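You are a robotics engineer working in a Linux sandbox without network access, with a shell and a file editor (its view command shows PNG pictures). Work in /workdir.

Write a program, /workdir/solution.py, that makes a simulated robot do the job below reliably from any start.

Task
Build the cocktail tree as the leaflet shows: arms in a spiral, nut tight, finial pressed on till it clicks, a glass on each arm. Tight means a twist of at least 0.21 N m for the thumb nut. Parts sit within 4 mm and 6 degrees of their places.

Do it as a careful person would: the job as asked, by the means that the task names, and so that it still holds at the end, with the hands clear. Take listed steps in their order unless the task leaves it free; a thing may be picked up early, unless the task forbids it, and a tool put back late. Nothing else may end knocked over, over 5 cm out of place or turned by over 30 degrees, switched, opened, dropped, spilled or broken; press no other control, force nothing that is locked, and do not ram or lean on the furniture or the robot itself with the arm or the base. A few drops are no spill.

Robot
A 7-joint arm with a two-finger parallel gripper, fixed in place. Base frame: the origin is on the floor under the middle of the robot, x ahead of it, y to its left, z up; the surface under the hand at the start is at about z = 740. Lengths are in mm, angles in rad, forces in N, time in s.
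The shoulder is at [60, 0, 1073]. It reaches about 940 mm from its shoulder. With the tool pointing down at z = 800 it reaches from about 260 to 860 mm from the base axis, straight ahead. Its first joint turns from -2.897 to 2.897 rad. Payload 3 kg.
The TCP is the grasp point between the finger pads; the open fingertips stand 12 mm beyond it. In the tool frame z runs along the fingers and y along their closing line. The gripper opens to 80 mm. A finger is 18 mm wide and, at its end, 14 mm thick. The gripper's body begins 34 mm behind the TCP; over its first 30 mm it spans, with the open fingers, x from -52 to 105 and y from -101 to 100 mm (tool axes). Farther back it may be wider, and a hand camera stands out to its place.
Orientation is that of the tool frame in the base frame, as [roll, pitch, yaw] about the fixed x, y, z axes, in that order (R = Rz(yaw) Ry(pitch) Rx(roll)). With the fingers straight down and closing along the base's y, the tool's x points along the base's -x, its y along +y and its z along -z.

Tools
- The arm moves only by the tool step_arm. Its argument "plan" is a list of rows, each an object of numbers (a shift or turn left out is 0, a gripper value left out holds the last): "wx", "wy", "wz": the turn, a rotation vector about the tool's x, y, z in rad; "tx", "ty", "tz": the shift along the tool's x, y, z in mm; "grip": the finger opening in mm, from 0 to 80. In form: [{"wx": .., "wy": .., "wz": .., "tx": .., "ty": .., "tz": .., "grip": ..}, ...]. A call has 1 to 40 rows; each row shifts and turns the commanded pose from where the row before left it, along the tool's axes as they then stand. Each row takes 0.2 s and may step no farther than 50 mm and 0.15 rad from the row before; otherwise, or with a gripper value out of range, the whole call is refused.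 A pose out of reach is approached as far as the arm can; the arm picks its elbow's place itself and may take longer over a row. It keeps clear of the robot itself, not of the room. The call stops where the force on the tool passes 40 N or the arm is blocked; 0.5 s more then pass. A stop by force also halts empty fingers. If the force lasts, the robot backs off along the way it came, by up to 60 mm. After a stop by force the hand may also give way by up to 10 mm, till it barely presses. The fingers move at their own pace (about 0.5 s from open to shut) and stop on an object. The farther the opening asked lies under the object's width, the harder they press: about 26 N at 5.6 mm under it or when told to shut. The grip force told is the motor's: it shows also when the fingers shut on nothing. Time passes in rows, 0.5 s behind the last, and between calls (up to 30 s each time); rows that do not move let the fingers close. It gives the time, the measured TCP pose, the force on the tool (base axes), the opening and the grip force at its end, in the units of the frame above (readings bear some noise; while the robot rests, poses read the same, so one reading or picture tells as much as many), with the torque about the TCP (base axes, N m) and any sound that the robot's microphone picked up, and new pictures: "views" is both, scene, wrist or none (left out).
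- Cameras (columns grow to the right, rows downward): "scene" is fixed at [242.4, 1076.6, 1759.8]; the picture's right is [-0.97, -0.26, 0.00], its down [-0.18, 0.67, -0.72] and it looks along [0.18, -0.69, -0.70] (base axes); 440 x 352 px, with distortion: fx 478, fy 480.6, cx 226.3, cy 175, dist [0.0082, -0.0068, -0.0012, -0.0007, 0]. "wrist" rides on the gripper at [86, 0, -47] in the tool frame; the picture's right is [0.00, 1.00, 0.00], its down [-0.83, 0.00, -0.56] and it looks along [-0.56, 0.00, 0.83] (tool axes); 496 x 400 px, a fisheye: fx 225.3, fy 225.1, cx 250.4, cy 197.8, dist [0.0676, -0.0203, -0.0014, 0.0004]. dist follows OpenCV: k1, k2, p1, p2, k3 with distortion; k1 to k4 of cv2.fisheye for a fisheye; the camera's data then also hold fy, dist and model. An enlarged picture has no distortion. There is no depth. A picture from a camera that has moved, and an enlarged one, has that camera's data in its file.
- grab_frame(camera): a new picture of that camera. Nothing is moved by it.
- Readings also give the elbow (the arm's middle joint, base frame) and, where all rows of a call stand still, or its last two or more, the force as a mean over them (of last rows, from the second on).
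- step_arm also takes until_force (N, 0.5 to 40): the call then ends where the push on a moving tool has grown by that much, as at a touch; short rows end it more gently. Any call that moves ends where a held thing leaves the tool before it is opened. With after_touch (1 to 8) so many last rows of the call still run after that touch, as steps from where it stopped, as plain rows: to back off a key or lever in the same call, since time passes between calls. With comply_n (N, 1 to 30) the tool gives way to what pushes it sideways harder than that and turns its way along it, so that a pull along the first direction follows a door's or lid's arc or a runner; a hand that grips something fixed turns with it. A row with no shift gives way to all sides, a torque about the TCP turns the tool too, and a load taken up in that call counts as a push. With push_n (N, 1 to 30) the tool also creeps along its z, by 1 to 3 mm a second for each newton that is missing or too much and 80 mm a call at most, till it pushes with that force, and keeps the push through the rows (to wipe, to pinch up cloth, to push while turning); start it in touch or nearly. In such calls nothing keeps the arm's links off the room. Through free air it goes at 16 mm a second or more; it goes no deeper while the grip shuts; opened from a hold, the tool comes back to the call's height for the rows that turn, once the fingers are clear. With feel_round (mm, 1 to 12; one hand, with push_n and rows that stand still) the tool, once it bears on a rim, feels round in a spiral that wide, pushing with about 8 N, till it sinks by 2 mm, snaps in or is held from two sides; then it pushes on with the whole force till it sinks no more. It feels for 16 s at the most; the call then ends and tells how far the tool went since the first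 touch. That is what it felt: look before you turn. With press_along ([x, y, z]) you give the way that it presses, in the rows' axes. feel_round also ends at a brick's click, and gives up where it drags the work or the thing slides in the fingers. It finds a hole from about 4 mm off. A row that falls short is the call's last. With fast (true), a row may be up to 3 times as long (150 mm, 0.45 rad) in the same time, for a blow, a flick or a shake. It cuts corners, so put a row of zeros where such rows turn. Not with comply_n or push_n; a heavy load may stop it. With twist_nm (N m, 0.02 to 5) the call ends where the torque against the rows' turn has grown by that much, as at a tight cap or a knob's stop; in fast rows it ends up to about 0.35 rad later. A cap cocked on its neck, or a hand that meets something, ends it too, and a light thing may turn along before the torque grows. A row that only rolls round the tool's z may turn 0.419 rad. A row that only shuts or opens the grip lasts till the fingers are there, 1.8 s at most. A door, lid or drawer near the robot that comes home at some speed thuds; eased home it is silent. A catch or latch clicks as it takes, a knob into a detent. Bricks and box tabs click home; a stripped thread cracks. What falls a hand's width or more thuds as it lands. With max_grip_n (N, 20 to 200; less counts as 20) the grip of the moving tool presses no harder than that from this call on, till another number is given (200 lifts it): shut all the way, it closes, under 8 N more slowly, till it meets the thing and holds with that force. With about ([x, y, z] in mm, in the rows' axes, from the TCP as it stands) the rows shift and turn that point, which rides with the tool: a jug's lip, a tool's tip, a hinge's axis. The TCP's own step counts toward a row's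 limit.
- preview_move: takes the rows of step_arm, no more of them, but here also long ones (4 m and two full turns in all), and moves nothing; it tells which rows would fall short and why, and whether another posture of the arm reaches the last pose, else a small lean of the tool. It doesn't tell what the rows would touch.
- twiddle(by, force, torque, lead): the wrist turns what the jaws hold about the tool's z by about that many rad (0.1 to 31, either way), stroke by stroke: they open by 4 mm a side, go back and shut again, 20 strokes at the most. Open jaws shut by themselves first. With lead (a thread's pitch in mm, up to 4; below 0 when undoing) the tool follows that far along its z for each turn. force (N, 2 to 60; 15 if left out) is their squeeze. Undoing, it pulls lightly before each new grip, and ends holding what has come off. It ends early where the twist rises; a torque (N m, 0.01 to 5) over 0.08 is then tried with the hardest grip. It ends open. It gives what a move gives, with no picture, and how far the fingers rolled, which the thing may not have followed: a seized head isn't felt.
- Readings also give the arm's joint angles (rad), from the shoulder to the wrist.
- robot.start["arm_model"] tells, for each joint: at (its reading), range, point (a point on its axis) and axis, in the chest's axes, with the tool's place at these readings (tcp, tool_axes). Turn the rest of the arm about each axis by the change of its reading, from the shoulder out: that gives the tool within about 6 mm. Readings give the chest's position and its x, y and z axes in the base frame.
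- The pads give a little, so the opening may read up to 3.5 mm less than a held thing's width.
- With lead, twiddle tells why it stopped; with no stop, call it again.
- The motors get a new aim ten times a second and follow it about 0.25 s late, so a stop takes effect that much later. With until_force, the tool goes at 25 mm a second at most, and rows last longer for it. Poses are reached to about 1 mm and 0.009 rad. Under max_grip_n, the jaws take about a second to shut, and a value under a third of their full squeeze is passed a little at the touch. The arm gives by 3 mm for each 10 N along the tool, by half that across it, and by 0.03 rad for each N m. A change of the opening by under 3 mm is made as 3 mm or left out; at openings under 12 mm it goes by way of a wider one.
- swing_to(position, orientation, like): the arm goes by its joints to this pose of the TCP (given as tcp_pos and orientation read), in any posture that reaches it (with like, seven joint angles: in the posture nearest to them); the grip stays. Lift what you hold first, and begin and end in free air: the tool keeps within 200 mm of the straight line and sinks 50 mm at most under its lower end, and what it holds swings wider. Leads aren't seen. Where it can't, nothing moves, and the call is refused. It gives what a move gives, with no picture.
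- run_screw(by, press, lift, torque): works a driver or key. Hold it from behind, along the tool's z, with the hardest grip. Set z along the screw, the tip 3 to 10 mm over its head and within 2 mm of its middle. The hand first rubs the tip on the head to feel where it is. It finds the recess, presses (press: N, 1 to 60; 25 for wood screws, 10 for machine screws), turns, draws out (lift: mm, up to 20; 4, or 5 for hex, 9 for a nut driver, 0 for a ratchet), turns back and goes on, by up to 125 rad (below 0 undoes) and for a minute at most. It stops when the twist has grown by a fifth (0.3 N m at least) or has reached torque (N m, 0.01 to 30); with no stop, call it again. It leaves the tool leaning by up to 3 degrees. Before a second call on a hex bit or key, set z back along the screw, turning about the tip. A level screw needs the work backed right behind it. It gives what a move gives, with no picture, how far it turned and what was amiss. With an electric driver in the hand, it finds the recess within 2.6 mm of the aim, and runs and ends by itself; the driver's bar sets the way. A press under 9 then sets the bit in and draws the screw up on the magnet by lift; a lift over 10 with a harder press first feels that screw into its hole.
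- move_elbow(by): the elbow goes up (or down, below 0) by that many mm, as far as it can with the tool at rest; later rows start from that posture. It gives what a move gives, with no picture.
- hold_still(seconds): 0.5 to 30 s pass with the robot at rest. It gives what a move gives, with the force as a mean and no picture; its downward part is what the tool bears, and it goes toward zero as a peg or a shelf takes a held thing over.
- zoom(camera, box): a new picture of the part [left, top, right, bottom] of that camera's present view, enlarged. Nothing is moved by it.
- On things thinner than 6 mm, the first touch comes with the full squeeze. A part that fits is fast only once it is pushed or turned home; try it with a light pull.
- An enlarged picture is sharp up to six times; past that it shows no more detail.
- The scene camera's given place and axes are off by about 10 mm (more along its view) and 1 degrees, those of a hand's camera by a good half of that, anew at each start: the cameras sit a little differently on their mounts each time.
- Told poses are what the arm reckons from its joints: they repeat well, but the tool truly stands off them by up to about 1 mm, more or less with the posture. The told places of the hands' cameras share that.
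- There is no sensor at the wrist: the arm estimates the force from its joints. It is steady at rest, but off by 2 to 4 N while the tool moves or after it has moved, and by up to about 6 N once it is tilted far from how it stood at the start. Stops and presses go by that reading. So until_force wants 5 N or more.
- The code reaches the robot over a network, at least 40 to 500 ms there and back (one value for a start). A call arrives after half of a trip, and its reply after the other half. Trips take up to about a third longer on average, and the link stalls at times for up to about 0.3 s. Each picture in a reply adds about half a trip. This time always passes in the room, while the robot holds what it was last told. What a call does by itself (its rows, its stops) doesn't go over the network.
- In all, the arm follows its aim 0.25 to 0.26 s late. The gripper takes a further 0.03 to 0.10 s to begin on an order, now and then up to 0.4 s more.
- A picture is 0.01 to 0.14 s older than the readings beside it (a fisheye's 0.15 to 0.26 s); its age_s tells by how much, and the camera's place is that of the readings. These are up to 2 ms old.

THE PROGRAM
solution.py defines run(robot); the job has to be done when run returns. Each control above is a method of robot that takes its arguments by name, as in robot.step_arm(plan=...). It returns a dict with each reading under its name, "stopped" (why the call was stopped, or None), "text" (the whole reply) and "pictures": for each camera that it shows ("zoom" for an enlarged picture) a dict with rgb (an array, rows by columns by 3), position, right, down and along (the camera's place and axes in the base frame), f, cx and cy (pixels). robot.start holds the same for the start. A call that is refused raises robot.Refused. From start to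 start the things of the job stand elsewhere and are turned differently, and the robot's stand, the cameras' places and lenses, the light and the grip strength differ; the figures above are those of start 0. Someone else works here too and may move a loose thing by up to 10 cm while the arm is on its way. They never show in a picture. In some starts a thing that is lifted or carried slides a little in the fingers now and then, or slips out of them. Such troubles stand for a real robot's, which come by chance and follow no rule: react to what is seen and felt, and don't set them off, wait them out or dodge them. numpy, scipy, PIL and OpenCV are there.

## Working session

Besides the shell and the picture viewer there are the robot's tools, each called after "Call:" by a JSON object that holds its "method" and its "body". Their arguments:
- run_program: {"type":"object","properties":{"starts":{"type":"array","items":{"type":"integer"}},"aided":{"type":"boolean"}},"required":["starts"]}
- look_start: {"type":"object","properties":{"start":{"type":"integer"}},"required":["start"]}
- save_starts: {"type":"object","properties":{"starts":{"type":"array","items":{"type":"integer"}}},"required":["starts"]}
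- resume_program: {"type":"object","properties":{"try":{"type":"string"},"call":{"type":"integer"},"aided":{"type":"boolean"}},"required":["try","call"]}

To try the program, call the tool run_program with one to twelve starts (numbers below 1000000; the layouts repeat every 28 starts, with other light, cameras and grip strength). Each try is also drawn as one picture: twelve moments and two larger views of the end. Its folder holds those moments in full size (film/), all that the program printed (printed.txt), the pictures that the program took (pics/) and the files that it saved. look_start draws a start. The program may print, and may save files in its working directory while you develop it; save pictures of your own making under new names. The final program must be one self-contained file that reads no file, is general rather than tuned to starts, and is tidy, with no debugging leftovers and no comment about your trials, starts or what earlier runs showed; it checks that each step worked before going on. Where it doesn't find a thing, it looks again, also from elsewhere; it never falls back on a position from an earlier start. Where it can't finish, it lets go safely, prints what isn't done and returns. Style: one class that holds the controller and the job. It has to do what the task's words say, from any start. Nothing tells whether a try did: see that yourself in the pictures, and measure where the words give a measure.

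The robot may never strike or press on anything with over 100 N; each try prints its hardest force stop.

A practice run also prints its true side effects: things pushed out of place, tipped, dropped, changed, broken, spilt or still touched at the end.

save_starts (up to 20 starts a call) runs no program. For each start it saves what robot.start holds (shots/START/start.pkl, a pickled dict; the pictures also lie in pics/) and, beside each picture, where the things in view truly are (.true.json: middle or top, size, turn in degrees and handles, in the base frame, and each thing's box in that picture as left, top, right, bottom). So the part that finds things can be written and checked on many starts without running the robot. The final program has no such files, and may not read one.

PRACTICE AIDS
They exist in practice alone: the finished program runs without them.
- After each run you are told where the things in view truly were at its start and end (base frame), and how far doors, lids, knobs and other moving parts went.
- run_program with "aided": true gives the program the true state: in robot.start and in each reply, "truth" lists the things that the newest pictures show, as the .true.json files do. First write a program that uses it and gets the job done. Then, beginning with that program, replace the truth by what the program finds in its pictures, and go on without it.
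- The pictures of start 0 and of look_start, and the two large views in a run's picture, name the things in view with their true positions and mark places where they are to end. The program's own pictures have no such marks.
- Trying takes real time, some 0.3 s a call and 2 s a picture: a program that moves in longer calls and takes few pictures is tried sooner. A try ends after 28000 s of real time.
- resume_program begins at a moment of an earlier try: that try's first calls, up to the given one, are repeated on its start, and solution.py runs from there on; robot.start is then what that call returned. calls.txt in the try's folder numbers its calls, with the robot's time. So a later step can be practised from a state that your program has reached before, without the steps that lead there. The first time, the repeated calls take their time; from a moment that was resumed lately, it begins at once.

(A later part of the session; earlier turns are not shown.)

```bash
cd /workdir && sed -n 521,1050p solution.py
```

```text
    return numbers[:6], at_height(numbers[6:], TABLE), int(np.sum(np.abs(misses(numbers)).max(1, initial=0) < 3))


# ------------------------------------------------------- the table from above

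def plan_view(view, tint, z, cell=2.0, steepest=1.0):
    """Lays a picture onto the level plane at z; tints are told against the table's."""
    extent = (view.eye[2] - z) * np.tan(steepest)
    ticks = np.arange(-extent, extent, cell)
    points = np.stack(np.broadcast_arrays(view.eye[0] + ticks[:, None], view.eye[1] + ticks, z), axis=-1)
    pixels = project(view, points)
    colour = tints(sample(view.rgb, pixels)) - tint
    seen = (np.isfinite(colour[..., 0]) & ~behind_hand(view, points) & (apart(points, view.eye) < extent - 2 * cell)
            & (np.linalg.norm(pixels - view.centre, axis=-1) < 1.08 * view.focus[0]))
    red, blue, light = np.where(seen[..., None], colour, 0).transpose(2, 0, 1).astype(np.float32)
    green = seen & (np.abs(red) < 0.12) & (np.abs(blue) < 0.13) & (light > -1.3)
    smooth = [cv2.blur(a.astype(np.float32), (int(70 / cell),) * 2) for a in (light * green, green)]
    light = light - (smooth[0] + 0.01 * np.sum(light * green) / (1 + green.sum())) / (smooth[1] + 0.01)
    return Record(points=points, cell=cell, seen=seen, red=red, blue=blue, light=light, green=green)


def ring_mean(plan, layer, inner, outer):
    """The mean of a layer over the seen cells of a ring about each cell."""
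    ticks = np.arange(-int(outer / plan.cell), int(outer / plan.cell) + 1) * plan.cell
    radius = np.hypot(ticks[:, None], ticks)
    kernel = ((radius >= inner) & (radius <= outer)).astype(np.float32)
    kernel /= kernel.sum()
    total, seen = (cv2.filter2D(a.astype(np.float32), -1, kernel, borderType=cv2.BORDER_CONSTANT)
                   for a in (layer * plan.seen, plan.seen))
    return total / np.maximum(seen, 0.7)


def layer_at(plan, layer, points):
    cells = np.round((points - plan.points[0, 0])[..., :2] / plan.cell).astype(int).clip(0, len(layer) - 1)
    return layer[cells[..., 0], cells[..., 1]]


def all_round(plan, layer, inner, outer, place):
    """The mean of a layer over the worse half of the twelve sectors of a ring."""
    spokes = heading(np.arange(48) * PI / 24)[:, None] * np.linspace(inner, outer, 5)[:, None]
    return np.sort(layer_at(plan, layer, place + spokes).reshape(12, -1).mean(1))[:6].mean()


def spot_rings(plan, rings, spacing):
    """Places, with a score from 0 to 1, where each (layer, inner, outer) ring is filled."""
    score = np.prod([ring_mean(plan, *band) for band in rings], axis=0)
    score = cv2.GaussianBlur(score, (0, 0), 1.0)
    tops = np.argwhere((score > 0.25) & (score == ndimage.maximum_filter(score, int(spacing / plan.cell))))
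    places = [plan.points[i, j] for i, j in tops]
    found = [(at_height(p, TABLE), np.prod([all_round(plan, *band, p) for band in rings])) for p in places]
    return sorted(found, key=lambda item: -item[1])


def spot_foot(view, tint):
    """Where a dark disc as large as the tree's foot shows on the table, or None."""
    plan = plan_view(view, tint, TABLE + FOOT_EDGE, 3.0, 1.05)
    dark = (plan.light < -0.15) & (plan.red > 0.1) & (plan.red < 0.6) & (plan.blue > 0.08)
    found = spot_rings(plan, [(dark, 0, 40), (dark, 45, 60), (plan.green, 72, 85)], 100)
    return found[0][0] if found and found[0][1] > 0.05 else None


def spot_arms(plan):
    """The hubs, angles and scores of the arms that lie in a plan view."""
    brass = plan.seen & (plan.red > 0.12) & ((plan.red - plan.blue > 0.2) | (plan.light > 0.2))
    other = np.where(plan.seen, ~brass, 0.7)
    angles = np.radians(np.arange(0, 360, 2.0))
    shapes = [(brass, line((30, 0, 0), (72, 0, 0), 12)), (brass, ring(10.5, 0, count=12)),
              (other, np.vstack([line((22, y, 0), (56, y, 0), 8) for y in (-17, 17)])),
              (other, ring(23, 0, count=12)[2:-1])]
    found = []
    for cup, score in spot_rings(plan, [(brass, 0, 19), (brass, 15, 19), (other, 34, 40)], 40):
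        for layer, shape in shapes:
            points = cup + (shape[:, :3] - [ARM_SPAN, 0, 0]) @ turn(-angles[:, None] * UP)
            score = score * layer_at(plan, layer, points).mean(1)
        score = ndimage.gaussian_filter1d(score, 1.0, mode="wrap")
        angle = angles[score.argmax()]
        found.append((cup - ARM_SPAN * heading(angle), score.max(), angle))
    return found


def orange_cells(plan):
    return (plan.red > 0.45) & (plan.red + 0.45 * plan.blue > 0.32)


def spot_bands(plan):
    """Places, with a score, of orange patches on the open table that are as large as a glass's band."""
    labels, count = ndimage.label(ndimage.binary_closing(orange_cells(plan), iterations=2))
    found = []
    for label in range(1, count + 1):
        points = plan.points[labels == label]
        place = at_height(points.mean(0), TABLE)
        if len(points) * plan.cell ** 2 > 120 and 16 < apart(points, place).max() < 36:
            found.append((place, 0.5 * layer_at(plan, plan.green, place + ring(48, 0)[:, :3]).mean() ** 0.5))
    return found


def spot_strays(plan, eye, room, columns):
    """Places, with a score, of small things on the table for which neither the columns nor the leaflet account."""
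    def sight(height):
        points = plan.points[stray]
        return eye + (points - eye) * (eye[2] - TABLE - height) / (eye[2] - points[:, 2:])

    stray = plan.seen & (~plan.green | (plan.red + plan.blue > 0.18))
    local = ((sight(0) - room.origin) @ room.axes)[:, :2]
    stray[stray] = np.all((local > room.low) & (local < room.high), axis=1)
    for column in columns:
        stray[stray] = ~screened(eye, plan.points[stray], column[None], 4.0)
    plain = ~stray
    stray &= apart(plan.points, eye) < 410
    for height in np.arange(0, LEAFLET_TOP, 25):
        stray[stray] = room_gaps(room, np.insert(sight(height), 3, 12.0, axis=1)) > 0
    return [(place, 0.6 * score) for place, score in spot_rings(plan, [(stray, 0, 8), (plain, 26, 32)], 30)]


def new_part(kind, place, angle=0.0, **facts):
    """A part's record: score and slant tell how well it was spotted, exact that its outline was fitted."""
    return Record(**{"kind": kind, "place": place, "angle": angle, "tipped": 0,
                     "score": 1.0, "slant": 0.0, "exact": False, **facts})


def columns_of(part):
    """Upright cylinders that hold a part, as rows of x, y, radius, top and bottom."""
    radius, height = BULK[part.kind]
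    steps, bottom = [(0, radius)], part.place[2]
    if part.kind == "arm":
        steps = [(0, HUB_RADIUS), (20, 6), (30, 6), (40, 6), (50, 6), (60, 6), (ARM_SPAN, CUP_RADIUS)]
    elif part.tipped:
        steps, height = [(0, radius + 3), (part.exact * height / 2, radius)], 2 * radius
    return np.array([[*(part.place + along * heading(part.angle))[:2], width, bottom + height, bottom]
                     for along, width in steps])


def screened(eye, points, columns, slack):
    """Whether one of the columns holds a point or stands between it and the eye, for a point or for rows of them."""
    points = points[..., None, :]
    sight, aside = eye - points, columns[:, :2] - points[..., :2]
    enter, leave = ((z - points[..., 2]) / sight[..., 2] for z in (columns[:, 4] - slack, columns[:, 3] + slack))
    nearest = np.sum(aside * sight[..., :2], axis=-1) / (np.sum(sight[..., :2] ** 2, axis=-1) + 1e-6)
    enter, leave = enter.clip(0, None), leave.clip(None, 1)
    miss = apart(np.clip(nearest, enter, leave)[..., None] * sight, aside)
    return np.any((miss < columns[:, 2] + slack) & (enter < leave), axis=-1)


def overlap(a, b):
    a, b = columns_of(a), columns_of(b)
    return bool(np.any(apart(a[:, None], b) < 0.85 * (a[:, None, 2] + b[:, 2])))


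def spot_parts(view, tint, room, tree, known, lost):
    """The known loose parts, brought up to date by a wide picture.

    tree holds the tree's columns. Whatever else lies about is taken for a part of the kind that is lost.
    """
    low = plan_view(view, tint, TABLE + 8)
    high = plan_view(view, tint, TABLE + GLASS_HEIGHT - 4)
    grey = (low.red > 0.1) & (low.red < 0.55) & (low.blue > 0.06) & (low.light > -0.6)
    middle = plan_view(view, tint, TABLE + GLASS_RADIUS + 8)
    orange, by_table = orange_cells(low), ndimage.binary_dilation(low.green, iterations=10)
    marked = (high.light < -0.17) | (high.red > 0.15)
    candidates = {
        "arm": spot_arms(low),
        "finial": spot_rings(low, [(orange, 0, 8), (orange, 8, 13), (orange, 0, 13), (by_table & ~orange, 30, 37)], 40),
        "glass": spot_rings(high, [(marked, 19, 22.5), (~marked, 0, 12), (high.green, 30, 38)], 40),
        "nut": spot_rings(low, [(grey, 6, 12), (low.green, 23, 29)], 26),
        "spacer": spot_rings(low, [(low.light < -0.4, 3, 10), (low.green & (low.light > -0.5), 22, 28)], 20),
        "tipped glass": spot_bands(middle) if lost == "glass" else []}
    fresh, columns = [], tree
    for name, found in candidates.items():
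        for place, score, *angle in found:
            part = new_part(name.split()[-1], place, *angle, tipped=int("tipped" in name),
                            score=score, slant=apart(place, view.eye))
            top = GLASS_RADIUS + 8 if part.tipped else BULK[part.kind][1] - 5
            if score > LEAST_SCORE and not screened(view.eye, place + top * UP, columns, 6.0):
                fresh.append(part)
                columns = np.vstack([columns, columns_of(part)])
    if lost in ("spacer", "nut", "finial"):
        columns = np.vstack([columns, *[columns_of(old) for old in known if old.kind != lost]])
        fresh += [new_part(lost, place, tipped=int(lost != "finial"), score=score, slant=apart(place, view.eye))
                  for place, score in spot_strays(low, view.eye, room, columns) if score > LEAST_SCORE]

    parts = list(fresh)
    for old in known:
        plan, radii = (high, [17, 21, 25]) if old.kind == "glass" else (low, [5, 8, 11])
        rims = old.place + heading(ALL_ROUND)[:, None] * np.array(radii)[:, None]
        gone = layer_at(plan, plan.green & (plan.light > -0.17), rims).mean() > 0.9
        if old.tipped and old.kind == "glass":
            gone = layer_at(middle, middle.seen & ~orange_cells(middle), rims).all()
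        twin = next((new for new in fresh if new.kind == old.kind and overlap(new, old)), None)
        if twin is None:
            parts += [] if gone else [old]
        elif (apart(columns_of(twin)[-1], columns_of(old)[-1]) < (45 if twin.tipped or old.tipped else 10)
              and old.score - old.slant / 800 > twin.score - twin.slant / 800):
            vars(twin).update(vars(old))
    kept = []
    for part in sorted(parts, key=lambda p: -p.score - 0.3 * (p.kind in ("arm", "finial"))):
        if not any(overlap(part, other) for other in kept):
            kept.append(part)
    return kept


def chart_room(views, tint, foot):
    """The table's frame and edges, the walls beside it and the leaflet on it.

    The frame has its origin at the foot, its x away from the robot and its y to the left.
    """
    plans = [plan_view(view, tint, TABLE, 4.0, 1.08) for view in views]
    for plan in plans:
        labels, _ = ndimage.label(ndimage.binary_opening(plan.green, iterations=3))
        plan.green = labels == np.bincount(labels[labels > 0], minlength=2)[1:].argmax() + 1
    top = np.vstack([plan.points[plan.green][:, :2] for plan in plans]).astype(np.float32)
    ahead = bearing(foot - SHOULDER)
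    axes = turn((ahead + wrap(np.radians(cv2.minAreaRect(top)[2]) - ahead, PI / 2)) * UP)
    places, green, warmth = (np.concatenate(layers) for layers in zip(*[
        ((p.points[p.seen] - foot) @ axes, p.green[p.seen], (p.red - p.blue)[p.seen]) for p in plans]))
    low, high = np.percentile(places[green, :2], [0.1, 99.9], axis=0)

    walls = []
    for axis, side in ((0, 1), (1, 1), (1, -1)):
        edge = high[axis] if side > 0 else -low[axis]
        along = places[:, 1 - axis]
        beyond = (np.abs(side * places[:, axis] - edge - 90) < 50) & (along > low[1 - axis]) & (along < high[1 - axis])
        if beyond.sum() < 200 or np.median(warmth[beyond]) < WOOD_WARMTH:
            walls.append((side * LEVEL[axis], edge))

    cell = 6.0
    cells = np.round((places[green, :2] - low) / cell).astype(int)
    covered = np.ones(np.round((high - low) / cell).astype(int) + 1, bool)
    covered[tuple(cells[((cells >= 0) & (cells < covered.shape)).all(1)].T)] = False
    covered[:int((FOOT_RADIUS + 30 - low[0]) / cell)] = False
    labels, _ = ndimage.label(ndimage.binary_opening(covered, np.ones((12, 25))))
    behind = labels[:, int((-150 - low[1]) / cell):int((150 - low[1]) / cell)]
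    leaflet = None
    if behind.any():
        spread = np.argwhere(labels == np.bincount(behind[behind > 0]).argmax()) * cell + low
        front = spread[spread[:, 0] < spread[:, 0].min() + 60]
        leaflet = (front[:, 0].min() - cell, front[:, 1].min() - cell, front[:, 1].max() + cell)
    return Record(origin=foot, axes=axes, low=low, high=high, walls=walls, leaflet=leaflet)


# --------------------------------------------------------------- clearance
# A body is a cloud of balls in the tool frame, as rows of x, y, z and radius.

def block(low, high, pitch=14.0):
    ticks = [np.linspace(a, b, int(np.ceil(abs(b - a) / pitch)) + 1) for a, b in zip(low, high)]
    points = np.stack(np.meshgrid(*ticks), axis=-1).reshape(-1, 3)
    points = points[np.any((points == low) | (points == high), axis=1)]
    return np.column_stack([points, np.zeros(len(points))])


HAND = np.vstack([block((-22, -101, -70), (22, 101, -34)), block((-32, -101, -105), (32, 101, -75), 18),
                  block((-52, -17, -85), (-28, 17, -48)), block((65, -18, -65), (105, 18, -34)),
                  [[35, 0, -55, 10], [50, 0, -52, 10], [0, 0, -130, 46], [0, 0, -165, 46], [0, 0, -215, 50],
                   [0, 0, -250, 48], [-44, -44, -133, 30]]])
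# Along the forearm from the wrist, to its left, and radius.
FOREARM_BALLS = np.array([[0, -15, 52], [0, 40, 52], [0, 88, 52], [60, 75, 42],
                          [120, 60, 42], [190, 10, 55], [270, 0, 60]])


def fingers(opening):
    half = opening / 2
    return np.array([[x, side * (half + out), z, 0] for x in (-9, 0, 9) for side in (-1, 1)
                     for out, z in ((0, 12), (14, 12), (16, -4), (27, -20))])


def forearm(position, axes, swivel):
    """Balls round the wrist and forearm with the elbow swung aside by an angle, and the wrist's span."""
    tool = axes[:, 2]
    flange = position - WRIST_BACK * tool
    elbow = SHOULDER + 300 * UP
    for _ in range(3):
        inward = unit(elbow - flange - tool * (tool @ (elbow - flange)))
        wrist = flange + WRIST_ASIDE * inward
        span = np.linalg.norm(wrist - SHOULDER)
        out, left = (wrist - SHOULDER) / span, heading(bearing(wrist - SHOULDER) + PI / 2)
        cosine = np.clip((span ** 2 + UPPER_ARM ** 2 - FOREARM ** 2) / (2 * span * UPPER_ARM), -1, 1)
        raised = np.cos(swivel) * np.cross(out, left) + np.sin(swivel) * left
        elbow = SHOULDER + UPPER_ARM * (cosine * out + np.sqrt(1 - cosine ** 2) * raised)
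    frame = np.array([unit(elbow - wrist), np.cross(tool, inward)])
    return np.column_stack([wrist + FOREARM_BALLS[:, :2] @ frame, FOREARM_BALLS[:, 2]]), span


def wrist_bend(position, axes):
    """The angle by which the hand hangs down from the line of the forearm."""
    flange = position - WRIST_BACK * axes[:, 2] - SHOULDER
    out = heading(bearing(flange))
    lean = np.arctan2(axes[:, 2] @ out, -axes[2, 2])
    wrist = flange - WRIST_ASIDE * (np.cos(lean) * out + np.sin(lean) * UP)
    span = np.linalg.norm(wrist)
    cosine = np.clip((span ** 2 + FOREARM ** 2 - UPPER_ARM ** 2) / (2 * span * FOREARM), -1, 1)
    return PI - lean - np.arccos(wrist[2] / span) - np.arccos(cosine) - FOREARM_KINK


def rims_of(kind):
    """Points round both ends of a part, in the frame of its outline."""
    radius, height = BULK[kind]
    ends = {"arm": [(HUB_RADIUS, 0), (CUP_RADIUS, 0, ARM_SPAN)],
            "glass": [(GLASS_BASE, 0), (GLASS_RADIUS, GLASS_HEIGHT)],
            "finial": [(BALL_RADIUS, 0), (NECK_RADIUS, -NECK_END)]}.get(kind, [(radius, 0), (radius, height)])
    return np.vstack([ring(*end, count=12)[:, :3] for end in ends])


def placed(balls, position, axes):
    return np.column_stack([position + balls[:, :3] @ axes.T, balls[:, 3]])


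def room_gaps(room, balls):
    """How far each ball is from the walls and the leaflet."""
    local = (balls[:, :3] - room.origin) @ room.axes
    gaps = np.full(len(balls), 1000.0)
    for normal, edge in room.walls:
        gaps = np.minimum(gaps, edge - local @ normal)
    if room.leaflet is not None:
        front, right, left = room.leaflet
        x, y, z = local.T
        before = (front - x) * np.cos(LEAFLET_LEAN) + z * np.sin(LEAFLET_LEAN)
        gaps = np.minimum(gaps, np.max([before, right - y, y - left, z - LEAFLET_TOP], axis=0))
    return gaps - balls[:, 3]


def column_gaps(columns, balls, beneath=False):
    """How far each ball is from the nearest of the columns; the space beneath them may count as free."""
    aside = apart(balls[:, None], columns) - columns[:, 2]
    above = balls[:, None, 2] - columns[:, 3]
    if beneath:
        above = np.maximum(above, columns[:, 4] - balls[:, None, 2])
    gaps = np.where((aside > 0) & (above > 0), np.hypot(aside, above), np.maximum(aside, above))
    return gaps.min(1) - balls[:, 3]


def clear_lift(columns, balls, margin=22.0):
    """How far the balls must rise to pass over the columns, and over a glass anywhere."""
    near = apart(balls[:, None], columns) < columns[:, 2] + balls[:, None, 3] + margin
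    tops = np.where(near, columns[:, 3], 0).max(1).clip(TABLE + GLASS_HEIGHT)
    return np.max(tops + margin + balls[:, 3] - balls[:, 2])


def fingertip_height(tilt):
    """The TCP's height above a surface that the fingertips just clear."""
    return 1.5 + 12 * np.cos(tilt) + 9 * abs(np.sin(tilt))


def grip_place(part, along, yaw, tilt):
    """Where the TCP goes to take a part from the table, at a distance along it from its place."""
    lying = LYING.get((part.kind, part.tipped))
    height = max(lying.height + 3 if part.tipped else GRIPS[part.kind].height, fingertip_height(tilt))
    above = max(0.0, height - (lying.height if part.tipped else BULK[part.kind][1] - 5)) * (part.kind != "arm")
    back = 50.0 if vague(part) and tilt > -0.4 else np.clip(above * np.tan(tilt), -4, 4)
    return part.place + along * heading(part.angle) - back * heading(yaw) + height * UP


def cup_of(arm):
    return arm.place + ARM_SPAN * heading(arm.angle)


def hook_place(cup, yaw, tilt):
    """Where the TCP goes for the shut fingertips to stand in an arm's cup."""
    return cup - 12 * np.sin(tilt) * heading(yaw) + (3.5 + fingertip_height(tilt)) * UP


def vague(part):
    """Whether it is not yet known which way a part lies; the hand then stops short of it, for a look."""
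    return (part.kind, part.tipped) in LYING and not part.exact


def holds_of(part, spare):
    """The ways to take a part, each with the distance along it, the opening (0 hooks its cup), yaws and tilts."""
    grip = GRIPS[part.kind]
    if not spare and not vague(part):
        angles = LYING[part.kind, part.tipped] if part.tipped else grip
        return [(ARM_GRIP * (part.kind == "arm"), grip.opening, angles.yaws, angles.tilts)]
    if part.kind == "arm":
        return [(ARM_SPAN, 0, ALL_ROUND, SPARE_TILTS), (HUB_GRIP, grip.opening, [0, PI], SPARE_TILTS),
                (0.0, 48, LENGTHWISE, SPARE_TILTS)]
    if part.kind == "glass" and part.tipped and part.exact:
        return [(16.0, 80, ALL_ROUND, SPARE_TILTS), (16.0, 60, LENGTHWISE, SPARE_TILTS)]
    return [(0.0, grip.opening + 6 * (spare and part.kind == "finial"), ALL_ROUND, SPARE_TILTS)]


class CocktailTree:
    """The controller and the job. A setback raises RuntimeError, and the step is tried anew."""

    def __init__(self, robot):
        self.robot = robot
        self.reply = robot.start
        self.lens = robot.start["pictures"]["wrist"]
        self.tint = table_tint(self.lens["rgb"])
        self.mount = np.zeros(6)
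        self.foot = self.room = None
        self.first_angle = 0.0
        self.parts, self.doubted, self.balked, self.built = [], [], [], []
        self.held = None
        self.at_tree = self.clicked = self.fell_short = False
        joints = self.reply["joint angles"]
        self.yaw = joints[0] + joints[2] - joints[6]
        self.adopt_pose()

    # ---------------------------------------------------------------- motion

    @property
    def tcp(self):
        return np.array(self.reply["tcp_pos"], float)

    @property
    def gap(self):
        return self.reply["finger_gap"]

    def call(self, control, **arguments):
        self.reply = getattr(self.robot, control)(**arguments)
        self.clicked |= any(note.startswith("heard") and ("snap" in note or "click" in note)
                            for note in self.reply["text"].splitlines())
        return self.reply

    def adopt_pose(self):
        """Takes the measured pose for the commanded one, as the arm does after a stop."""
        self.aim, self.axes = self.tcp, read_axes(self.reply)
        self.yaw += wrap(bearing(self.axes[:, 1]) - PI / 2 - self.yaw)
        self.tilt = np.arctan2(self.axes[:, 2] @ heading(self.yaw), -self.axes[2, 2])

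    def rows_through(self, poses, step):
        """Rows that lead through (position, yaw, tilt) poses; the aim goes to the last."""
        rows = []
        for pose in poses:
            start = np.r_[self.aim, self.yaw, self.tilt]
            way = np.r_[pose] - start
            count = int(max(1, np.ceil(np.linalg.norm(way[:3]) / step), np.ceil(np.hypot(*way[3:]) / 0.13)))
            for i in range(1, count + 1):
                *position, self.yaw, self.tilt = start + way * i / count
                axes = hand_axes(self.yaw, self.tilt)
                shift = (position - self.aim) @ self.axes
                spin = Rotation.from_matrix(self.axes.T @ axes).as_rotvec()
                rows.append(dict(zip(("tx", "ty", "tz", "wx", "wy", "wz"), map(float, (*shift, *spin)))))
                self.aim, self.axes = np.array(position), axes
        return rows

    def follow(self, poses, step=45.0, grip=None, **options):
        """Moves through the poses and tells whether the hand got to the last."""
        rows = self.rows_through(poses, step)
        if grip is not None:
            rows[0]["grip"] = float(grip)
        for first in range(0, len(rows), 40):
            reply = self.call("step_arm", plan=rows[first:first + 40], **options)
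            self.fell_short = "out of reach" in reply["text"]
            if reply["stopped"] or self.fell_short:
                self.adopt_pose()
                return False
        return True

    def move(self, position, yaw=None, tilt=None, **options):
        pose = position, self.yaw if yaw is None else yaw, self.tilt if tilt is None else tilt
        return self.follow([pose], **options)

    def rise(self, height, **options):
        return self.move(self.aim + height * UP, **options)

    def lower_to(self, z, force=8.0):
        """Goes straight down to a height; tells whether it got there without a touch."""
        return self.move(at_height(self.aim, z), step=5.0, until_force=force)

    def settle(self, position, yaw, tilt, point=np.zeros(3)):
        """Eases the hand to a pose close by, and works off the arm's own error at a point of the tool frame."""
        goal = position + hand_axes(yaw, tilt) @ point
        free = self.move(position, yaw, tilt, **({"until_force": 12} if position[2] < self.aim[2] - 8 else {}))
        for _ in range(2):
            miss = goal - self.tcp - read_axes(self.reply) @ point
            if free and np.linalg.norm(miss[:2]) > 0.55:
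                free = self.move(self.aim + 0.7 * miss.clip(-2, 2))
        self.check_hold()
        if not free:
            raise RuntimeError("the hand met something at the tree")

        self.call("step_arm", plan=[{"grip": float(opening)}])

    def load(self):
        """The held part as balls in the tool frame."""
        points = self.held.origin + rims_of(self.held.kind) @ self.held.axes.T
        return np.column_stack([points, np.zeros(len(points))])

    def body_at(self, position, yaw, tilt, opening, swivel=0.3, loaded=False):
        """The balls of the hand, its load and the forearm at a pose, and the reach to spare."""
        axes = hand_axes(yaw, tilt)
        limbs, spans = zip(*[forearm(position, axes, angle) for angle in (0, -swivel, swivel)])
        carried = [HAND, fingers(opening)] + ([self.load()] if loaded and self.held is not None else [])
        reach = min(STRETCHED - spans[0], apart(position - WRIST_BACK * axes[:, 2], SHOULDER) - FOLDED)
        return np.vstack([placed(np.vstack(carried), position, axes), *limbs]), reach

    def clearance(self, position, yaw, tilt, opening, columns, beneath=False):
        """How far the robot at a pose is from the columns, the room and the ends of its reach."""
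        balls, reach = self.body_at(position, yaw, tilt, opening)
        twist = abs(yaw - bearing(position - SHOULDER) - PI / 4)
        return min(column_gaps(columns, balls, beneath).min(), room_gaps(self.room, balls).min() - 6, reach,
                   12 + 30 * max(0.0, 2.9 - twist), 18 + 40 * wrist_bend(position, hand_axes(yaw, tilt)))

    def travel(self, position, yaw, tilt, grip=None):
        """Goes to a pose in an arc about the robot, away from the walls and over all that stands in the way."""
        self.raise_elbow()
        columns = self.obstacles()
        opening = max(self.gap, grip or 0)
        ends = np.array([[apart(p, SHOULDER), bearing(p - SHOULDER), p[2], *angles]
                         for p, *angles in ((self.aim, self.yaw, self.tilt), (position, yaw, tilt))])
        swing = np.hypot(yaw - self.yaw, tilt - self.tilt)
        count = int(np.ceil(max(apart(self.aim, position) / 36, swing / 0.125, 1)))
        poses = []
        for i, (radius, azimuth, z, *angles) in enumerate(np.linspace(*ends, count + 1)):
            point = at_height(SHOULDER + radius * heading(azimuth), z)
            for _ in range(30):
                balls, reach = self.body_at(point, *angles, opening, 0.6, True)
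                if i in (0, count) or (room_gaps(self.room, balls).min() > 25 and reach > 0):
                    break
                inward = at_height(SHOULDER + 400 * heading(bearing(self.foot - SHOULDER)), z) - point
                point = point + 8 * unit(inward)
            poses.append((point + max(0.0, clear_lift(columns, balls)) * UP, *angles))
        heights = ndimage.maximum_filter1d([pose[0][2] for pose in poses], 3)
        poses = [(at_height(point, z), *angles) for (point, *angles), z in zip(poses, heights)]
        arrived = self.follow(poses + [(position, yaw, tilt)], grip=grip)
        self.check_hold()
        if not arrived:
            raise RuntimeError("the arm was stopped on its way")
        self.raise_elbow()

    def raise_elbow(self):
        """Brings the elbow back over the line to the hand if it has wandered aside."""
        if abs((self.reply["elbow"] - SHOULDER) @ heading(bearing(self.aim - SHOULDER) + PI / 2)) > 120:
            self.call("move_elbow", by=200)
            self.adopt_pose()
        if np.linalg.norm(self.aim - self.tcp) > 2.0:
            self.adopt_pose()

    def unwind(self, stuck=False):
        """Undoes a twist of the upper arm or the wrist, high above the table."""
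```

```bash
cd /workdir && sed -n 1051,1440p solution.py
```

```text
        joints = self.reply["joint angles"]
        if abs(joints[2]) < 0.8 and abs(joints[4]) < 2.0 and not stuck:
            return
        azimuth = bearing(self.aim - SHOULDER)
        position = at_height(SHOULDER + np.clip(apart(self.aim, SHOULDER), 420, 520) * heading(azimuth), TABLE + 310)
        yaw = np.clip(self.yaw, azimuth - 1.5, azimuth + 3.0)
        try:
            self.travel(position, yaw, 0.0)
        except RuntimeError:
            if not self.fell_short or self.aim[2] < TABLE + 150:
                raise
        orientation = Rotation.from_matrix(hand_axes(yaw, 0.0)).as_euler("xyz")
        try:
            self.call("swing_to", position=position.tolist(), orientation=orientation.tolist(),
                      like=np.array([azimuth, 0.0, 0.0, 2.3, 0.0, 0.9, azimuth - yaw]).tolist())
        except self.robot.Refused:
            return
        self.yaw = yaw
        self.adopt_pose()
        self.check_hold()

    # ---------------------------------------------------------------- seeing

    def view_of(self, picture):
        told = np.array(picture["position"], float), picture_axes(picture)
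        tool = told[1] @ CAMERA_AXES.T
        rgb = picture["rgb"].astype(np.float32)
        view = Record(told=told, tool=tool, tcp=told[0] - tool @ CAMERA_PLACE, gap=self.gap, rgb=rgb,
                      tone=cv2.GaussianBlur(np.sqrt(rgb), (0, 0), 0.8),
                      focus=np.array([picture["f"], picture.get("fy", picture["f"])]),
                      centre=np.array([picture["cx"], picture["cy"]]),
                      dist=picture["dist"] if picture.get("model") == "fisheye" else None)
        return mounted(view, self.mount)

    def look(self):
        return self.view_of(self.robot.grab_frame(camera="wrist")["pictures"]["wrist"])

    def look_closely(self, *balls):
        """An enlarged picture that holds the balls, each a centre and a radius."""
        tool = read_axes(self.reply)
        lens = self.view_of(self.lens)
        lens.eye, lens.axes = posed(self.tcp + tool @ CAMERA_PLACE, tool @ CAMERA_AXES, self.mount)
        rim = np.vstack([lens.axes.T[:2], -lens.axes.T[:2]])
        pixels = project(lens, np.vstack([centre + radius * rim for centre, radius in balls]))
        size = np.array(lens.rgb.shape[1::-1])
        middle = (pixels.min(0) + pixels.max(0)) / 2
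        half = np.clip(np.ptp(pixels, axis=0) / 2, 38, 150)
        middle = np.clip(middle, half, size - half)
        box = [int(edge) for edge in (*(middle - half), *(middle + half))]
        return self.view_of(self.robot.zoom(camera="wrist", box=box)["pictures"]["zoom"])

    def look_at_part(self, kind, origin, axes, slack):
        """An enlarged picture of a part at a pose, with some room about it."""
        radius, height = BULK[kind]
        if kind == "arm":
            return self.look_closely((origin + axes @ [0, 0, 6], HUB_RADIUS + slack),
                                     (origin + axes @ [ARM_SPAN, 0, 6], CUP_RADIUS + slack))
        middle = origin + (kind != "finial") * height / 2 * axes[:, 2]
        return self.look_closely((middle, np.hypot(radius, height / 2) + slack))

    def bring_camera(self, point, back, z, yaw, tilt):
        """Takes the camera to a level distance behind a point, with the TCP at a height."""
        eye = hand_axes(yaw, tilt) @ posed(CAMERA_PLACE, CAMERA_AXES, self.mount)[0]
        self.travel(at_height(point - back * heading(yaw) - eye, z), yaw, tilt)

    def take_stock(self):
        view = self.look()
        kind, _ = STEPS[min(len(self.built), len(STEPS) - 1)]
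        lost = kind if sum(not part.tipped for part in self.loose(kind)) < self.needed(kind) else None
        self.parts = spot_parts(view, self.tint, self.room, self.tree(self.built), self.parts, lost)
        return view

    # -------------------------------------------------- the tree and the table

    def seat(self, kind, tier):
        """Where a part belongs on the tree."""
        angle = self.first_angle + tier * 2 * PI / TIERS
        place = self.foot + (COLLAR_TOP + tier * (ARM_HEIGHT + SPACER_HEIGHT)) * UP
        shift = {"arm": 0 * UP, "spacer": ARM_HEIGHT * UP, "nut": ARM_HEIGHT * UP,
                 "finial": (TABLE + FINIAL_HOME - BALL_RADIUS - place[2]) * UP,
                 "glass": ARM_SPAN * heading(angle) + CUP_FLOOR * UP}[kind]
        return new_part(kind, place + shift, angle)

    def tree(self, steps):
        """The columns of the tree with these steps done."""
        x, y, _ = self.foot
        return np.vstack([[x, y, FOOT_RADIUS, TABLE + FOOT_EDGE + 6, TABLE],
                          [x, y, HUB_RADIUS, TABLE + STUD_TOP, TABLE],
                          *[columns_of(self.seat(*step)) for step in steps]])

    def obstacles(self, *besides):
        parts = [part for part in self.parts if not any(part is other for other in besides)]
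        return np.vstack([self.tree(self.built), *map(columns_of, parts)])

    def find_foot(self):
        """Spots the tree's foot, from further places if need be."""
        foot = spot_foot(self.view_of(self.lens), self.tint)
        self.move(at_height(self.aim, max(self.aim[2], TABLE + 310)))
        for azimuth in (0.0, 0.4, -0.4, 0.0):
            if foot is None:
                self.move(at_height(SHOULDER + 400 * heading(azimuth), TABLE + 340), azimuth, -0.2)
                foot = spot_foot(self.look(), self.tint)
        if foot is None:
            raise RuntimeError("the tree's foot is not in sight")
        self.foot = foot
        self.room = Record(origin=foot, axes=turn(bearing(foot - SHOULDER) * UP), low=[-200, -320], high=[200, 320],
                           walls=[], leaflet=None)
        self.unwind()

    def calibrate(self):
        """Finds how the camera sits on its mount, and the foot's exact place, from all round the foot."""
        azimuth = bearing(self.foot - SHOULDER)
        views = []
        for spin, back, height in ((-1.7, 95, 270), (0, 12, 260), (0, 130, 320), (1.7, 95, 270), (2.6, 10, 260)):
            self.bring_camera(self.foot, back, TABLE + height, azimuth + spin, 0.0)
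            views.append(self.look_closely((self.foot + 8 * UP, 90), (self.foot + 190 * UP, 30)))
        mount, foot, agreeing = fit_mount(views, self.foot)
        if agreeing < 4:
            self.foot = foot if agreeing > 1 else self.foot
            raise RuntimeError("the pictures of the foot do not agree")
        self.mount, self.foot = mount, foot

    def read_hexagon(self):
        """Lets the first arm point along that flat of the pole which best faces the robot."""
        home = bearing(SHOULDER - self.foot)
        self.bring_camera(self.foot, 0, TABLE + STUD_TOP + 70, self.yaw, -0.2)
        view = self.look_closely((self.foot + HEX_TOP * UP, 15))
        fit = locate([view], pole_outline, self.foot, LEVEL, [4, 4, 0.2, 0, 0, 0.55], 0.45, 7)
        if fit.share < 0.62:
            self.bring_camera(self.foot, 0, self.aim[2], workable(self.yaw + 1.2, self.foot), -0.2)
            raise RuntimeError("the pole's flats are not to be seen")
        self.first_angle = home + wrap(bearing(fit.axes[:, 0]) - home, PI / 3)

    def refind_tree(self):
        """Finds the tree's place and turn anew, in case it has been moved."""
        self.bring_camera(self.foot, 40, TABLE + 310, workable(self.yaw + 0.8, self.foot), 0.0)
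        view = self.look_closely((self.foot, 180))
        rim = locate([view], foot_outline, self.foot, LEVEL, [112, 112, 0.5, 0, 0, 0], 4.0)
        if rim.share > 0.5:
            self.foot = at_height(rim.origin, TABLE)
        arms = [self.seat(*step) for step in self.built if step[0] == "arm"]
        if not arms:
            return self.read_hexagon()
        fit = locate([view], arm_outline, *frame_of(arms[-1]), [3, 3, 3, 0, 0.05, 0.8], 2.0, 80)
        if fit.share > 0.45:
            self.first_angle += wrap(bearing(fit.axes[:, 0]) - arms[-1].angle)

    def look_out(self, along, across, yaw):
        """Takes stock from high above a place that is given in the table's frame."""
        room = self.room
        point = room.origin + room.axes @ [along, np.clip(across, room.low[1] + 180, room.high[1] - 180), 0]
        point = SHOULDER + min(apart(point, SHOULDER), 680) * heading(bearing(point - SHOULDER))
        self.travel(at_height(point, TABLE + 310), bearing(room.axes[:, 0]) + yaw, -0.3, grip=80)
        return self.take_stock()

    def survey(self):
        """Charts the room and lists the loose parts."""
        views = []
        for lookout in LOOKOUTS:
            views.append(self.look_out(*lookout))
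            if len(views) > 1:
                self.room = chart_room(views, self.tint, self.foot)
            if len(views) >= 4 and all(len(self.loose(kind)) >= self.needed(kind) for kind in GRIPS):
                break

    def needed(self, kind):
        return sum(step[0] == kind for step in STEPS[len(self.built):])

    def loose(self, kind):
        """The loose parts of a kind, nearest the tree first; doubtful ones come last."""
        def doubts(part):
            return sum(other.kind == kind and apart(other.place, part.place) < 15 for other in self.doubted)

        parts = [part for part in self.parts if part.kind == kind and doubts(part) < 2]
        return sorted(parts, key=lambda part: (doubts(part), apart(columns_of(part), self.foot).min()))

    def search(self, kind):
        for lookout in LOOKOUTS:
            if len(self.loose(kind)) < self.needed(kind):
                self.look_out(*lookout)
        if not self.loose(kind):
            self.doubted = []
            raise RuntimeError(f"no {kind} is in sight")

    # ---------------------------------------------------------- taking parts

    def approach(self, position, yaw, tilt, opening, columns, sideways):
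        """Where the hand hovers, told from a grasp, and its clearance from there: from above, or in under the arms."""
        if not sideways:
            return 65 * UP, self.clearance(position, yaw, tilt, opening, columns)
        outward = np.sign(heading(yaw) @ (position - self.foot)) * heading(yaw)
        hover = max(45.0, BY_THE_TREE + 10 - apart(position, self.foot)) * outward + 15 * UP
        clearance = self.clearance(position + hover, yaw, tilt, opening, columns)
        for share in np.linspace(0, 0.8, 5):
            if clearance > -12:
                clearance = min(clearance, self.clearance(position + share * hover, yaw, tilt, opening, columns, True))
        return hover, clearance

    def best_grasp(self, part, columns, spare=False, sideways=False):
        """The clearest grasp that lets a part go on the tree; a spare grasp only serves to shift it."""
        def rated(rank, yaw, tilt):
            along, opening, _, tilts = holds[rank]
            position = grip_place(part, along, yaw, tilt) if opening else hook_place(cup_of(part), yaw, tilt)
            hover, clearance = self.approach(position, yaw, tilt, opening, columns, sideways and opening > 0)
            eye = position + hover + hand_axes(yaw, tilt) @ CAMERA_PLACE
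            balks = sum(apart(other.position, position) < 15 and np.hypot(other.yaw - yaw, other.tilt - tilt) < 0.4
                        for other in self.balked)
            merit = min(clearance, 22) + 100 * min(clearance - LEAST_CLEARANCE, 0)
            merit -= 20 * abs(tilt - tilts[0]) + 1.5 * abs(yaw - self.yaw) + 30 * balks + 10 * rank
            merit -= 25 * screened(eye, part.place + 8 * UP, columns, 6.0)
            merit -= 15 * (crosswise and abs(np.sin(yaw - part.angle)) > 0.3)
            return Record(position=position, yaw=yaw, tilt=tilt, opening=opening, hover=hover,
                          clearance=clearance, spare=spare, rank=rank, merit=merit)

        holds = holds_of(part, spare)
        crosswise = spare and part.exact and (part.tipped == 1 or part.kind == "finial")
        grasps = sorted((rated(rank, yaw, tilt) for rank, (*_, yaws, tilts) in enumerate(holds)
                         for tilt, yaw in product(tilts, workable(part.angle + np.array(yaws), part.place))),
                        key=lambda grasp: -grasp.merit)
        if spare and grasps[0].clearance < LEAST_CLEARANCE:
            grasps += [rated(near.rank, near.yaw + spin, np.clip(near.tilt + lean, min(SPARE_TILTS), max(SPARE_TILTS)))
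                       for near, spin, lean in product(grasps[:8], (-0.09, 0, 0.09), (-0.06, 0, 0.06))]
        return max(grasps, key=lambda grasp: grasp.merit)

    def plan_grasp(self, part, ignored=None):
        columns = self.obstacles(part, ignored)
        grasp = self.best_grasp(part, columns)
        for sideways in (False, True)[:1 + self.by_the_tree(part)]:
            if grasp.clearance < LEAST_CLEARANCE:
                grasp = max(grasp, self.best_grasp(part, columns, True, sideways), key=lambda option: option.clearance)
        return grasp

    def by_the_tree(self, part):
        return bool(apart(columns_of(part), self.foot).min() < BY_THE_TREE)

    def choose(self, kind):
        """The next part of a kind: one that the tree will soon overhang, else the nearest that lies handily."""
        self.search(kind)
        for part in self.loose(kind):
            grasp = self.plan_grasp(part) if self.by_the_tree(part) else self.best_grasp(part, self.obstacles(part))
            if grasp.clearance >= LEAST_CLEARANCE:
                return part
        return max(self.loose(kind), key=lambda part: min(self.plan_grasp(part).clearance, 15))

    def usable_grasp(self, part):
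        grasp = self.plan_grasp(part)
        if grasp.clearance < 0:
            self.doubted.append(part)
            raise RuntimeError(f"the hand has no room to take the {part.kind}")
        return grasp

    def measure(self, part):
        """Corrects a loose part's record by a close look."""
        slack = 14 + BULK[part.kind][0] * (part.tipped and not part.exact)
        fit = locate_part(self.look_at_part(part.kind, *frame_of(part), slack), part)
        confirms = part.exact and fit.tipped == part.tipped and apart(fit.place, part.place) < 3
        if fit.share < LEAST_SHARE[part.kind] - 0.12 * confirms:
            part.score, part.exact = 0.0, False
            self.doubted.append(part)
            raise RuntimeError(f"the {part.kind} is not where it seemed")
        vars(part).update(vars(new_part(part.kind, fit.place, fit.angle, tipped=fit.tipped, exact=True)))

    def reach_for(self, part):
        """Brings the hand close to a part, looking on the way; gives the part as it now lies, and its grasp."""
        self.unwind()
        grasp = self.usable_grasp(part)
        self.travel(at_height(grasp.position + grasp.hover, TABLE + 175), grasp.yaw, grasp.tilt, grip=grasp.opening)
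        self.take_stock()
        near = [other for other in self.parts if other.kind == part.kind and apart(other.place, part.place) < 125]
        if not near:
            raise RuntimeError(f"the {part.kind} is no longer there")
        part = min(near, key=lambda other: apart(other.place, part.place))
        grasp = self.usable_grasp(part)
        for looks_left in (3, 2, 1, 0):
            self.travel(grasp.position + grasp.hover, grasp.yaw, grasp.tilt, grip=grasp.opening)
            if looks_left:
                self.measure(part)
                grasp = self.usable_grasp(part)
            turned = np.hypot(grasp.yaw - self.yaw, grasp.tilt - self.tilt)
            if turned < 0.35 and np.linalg.norm(grasp.position + grasp.hover - self.aim) < 25:
                break
        return part, grasp

    def close_in(self, grasp):
        near = grasp.position + 4 * UP
        self.move(grasp.position + 0.7 * grasp.hover, grasp.yaw, grasp.tilt, grip=grasp.opening)
        self.move(near, step=5.0, until_force=8)
        if np.linalg.norm(self.aim - near) > 1.5 or not self.move(self.aim + grasp.position - self.tcp, until_force=10):
            self.balked.append(grasp)
            raise RuntimeError("the fingers met something on their way in")

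    def pinch(self, part, grasp):
        self.set_grip(0)
        width = self.gap if grasp.spare else GRIPS[part.kind].width
        if self.gap < EMPTY_GAP or abs(self.gap - width) > 4:
            self.set_grip(grasp.opening)
            raise RuntimeError(f"the fingers missed the {part.kind}")
        tool = read_axes(self.reply)
        origin, axes = frame_of(part)
        self.held = Record(kind=part.kind, angle=part.angle - self.yaw, width=min(self.gap, width + 1), grasp=grasp,
                           tipped=part.tipped * grasp.spare, astray=part.tipped or grasp.spare,
                           origin=(origin - self.tcp) @ tool * [1, grasp.spare, 1], axes=tool.T @ axes)
        self.parts = [other for other in self.parts if other is not part]

    def grab(self, part, grasp):
        """Takes a part; a hand that goes in under the arms backs out again, with the part or without."""
        try:
            self.close_in(grasp)
            self.pinch(part, grasp)
        finally:
            if grasp.hover[:2].any():
                self.move(grasp.position + grasp.hover, step=15.0)

    def draw_out(self):
        """Draws the held part from under the tree's arms, so that it can be lifted."""
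        load = placed(self.load(), self.aim, self.axes)
        if column_gaps(self.tree(self.built)[1:], load).min() < 5:
            short = ARM_SPAN + CUP_RADIUS + 10 - apart(load, self.foot).min()
            self.move(self.aim + short * heading(bearing(self.aim - self.foot)) + 3 * UP, step=15.0, until_force=15)

    def check_hold(self):
        """A gap that narrows under the grip tells that the part has shifted in the fingers, or has left them."""
        if self.held is None:
            return
        least = max(self.held.width - 5, EMPTY_GAP)
        if self.gap <= least or self.reply["grip_force"] < 8:
            self.set_grip(0)
        if self.gap > least:
            return
        if self.gap > EMPTY_GAP:
            self.held.width = self.gap
            self.regrip()
        kind, self.held = self.held.kind, None
        raise RuntimeError(f"the {kind} slipped out of the fingers")

    def release(self, opening):
        self.set_grip(opening)
        self.held = None

    def open_spots(self, near):
        """Places on the table where the hand has room to work, the best first."""
        room = self.room
        grid = np.mgrid[room.low[0] + 70:room.high[0] - 140:25, room.low[1] + 140:room.high[1] - 140:25, :1]
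        spots = room.origin + grid.reshape(3, -1).T @ room.axes.T
        spots = spots[(np.abs(apart(spots, SHOULDER) - 520) < 170) & (apart(spots, self.foot) > 240)]
        balls = np.column_stack([spots, np.zeros(len(spots))])
        free = np.minimum(column_gaps(self.obstacles(), balls), room_gaps(room, balls) - 40)
        return spots[np.argsort(0.1 * apart(spots, near) - free.clip(None, 130))]

    def resting_pose(self, spot, yaw):
        """The hand pose that has the held part on the table: as it lay, or righted as far as the camera allows."""
        held = self.held
        finial = held.kind == "finial"
        righted = np.clip(self.holding_pose(spot, yaw)[2] - finial * LYING["finial", 0].tip, -0.9, 0.9)
        as_it_lay = held.tipped or (finial and held.grasp.spare)
        for tilt in np.arange(held.grasp.tilt if as_it_lay else righted, -1.0, -0.03):
            axes = hand_axes(yaw, tilt)
            height = max(fingertip_height(tilt), -placed(self.load(), 0, axes)[:, 2].min() - 1)
            if tilt < 0 or placed(HAND, height * UP, axes)[:, 2].min() > 7:
                break
        along = LYING[held.kind, held.tipped].along if held.tipped else 0.0
        return at_height(spot - axes @ (held.origin + along * held.axes[:, 2]), TABLE + height), yaw, tilt

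    def put_down(self):
        """Sets the held part on an open spot, turned so that it is easy to take."""
        held, columns = self.held, self.obstacles()
        last = max(i for i, step in enumerate(STEPS) if step[0] == held.kind)
        crowded = np.vstack([columns, self.tree(STEPS[:last])])
        options = []
        for spot, aside in product(self.open_spots(self.aim)[:100], (1.0, -1.0, 0.0, 2.0, -2.0)):
            angle = bearing(SHOULDER - spot) + aside
            part = new_part(held.kind, spot, angle, tipped=held.tipped, score=0.9, exact=True)
            pose = self.resting_pose(spot, workable(angle - held.angle, spot))
            clearance = self.clearance(*pose, held.grasp.opening, columns)
            options.append((min(clearance, self.best_grasp(part, crowded).clearance), part, pose))
            if options[-1][0] > 18:
                break
        _, part, (position, yaw, tilt) = max(options, key=lambda option: option[0])
        self.travel(position + 45 * UP, yaw, tilt)
        self.lower_to(position[2], 6.0)
        self.release(held.grasp.opening)
        self.rise(70)
        self.parts.append(part)

    def drag(self, arm, grasp):
        """Hooks the shut fingers into an arm's cup and draws it towards an open spot, standing up on the way."""
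        self.parts = [other for other in self.parts if other is not arm]
        columns, cup = self.obstacles(), cup_of(arm)
        options = []
        for spot, ease in product(self.open_spots(cup)[:40], (1.0, 0.5, 0.0)):
```

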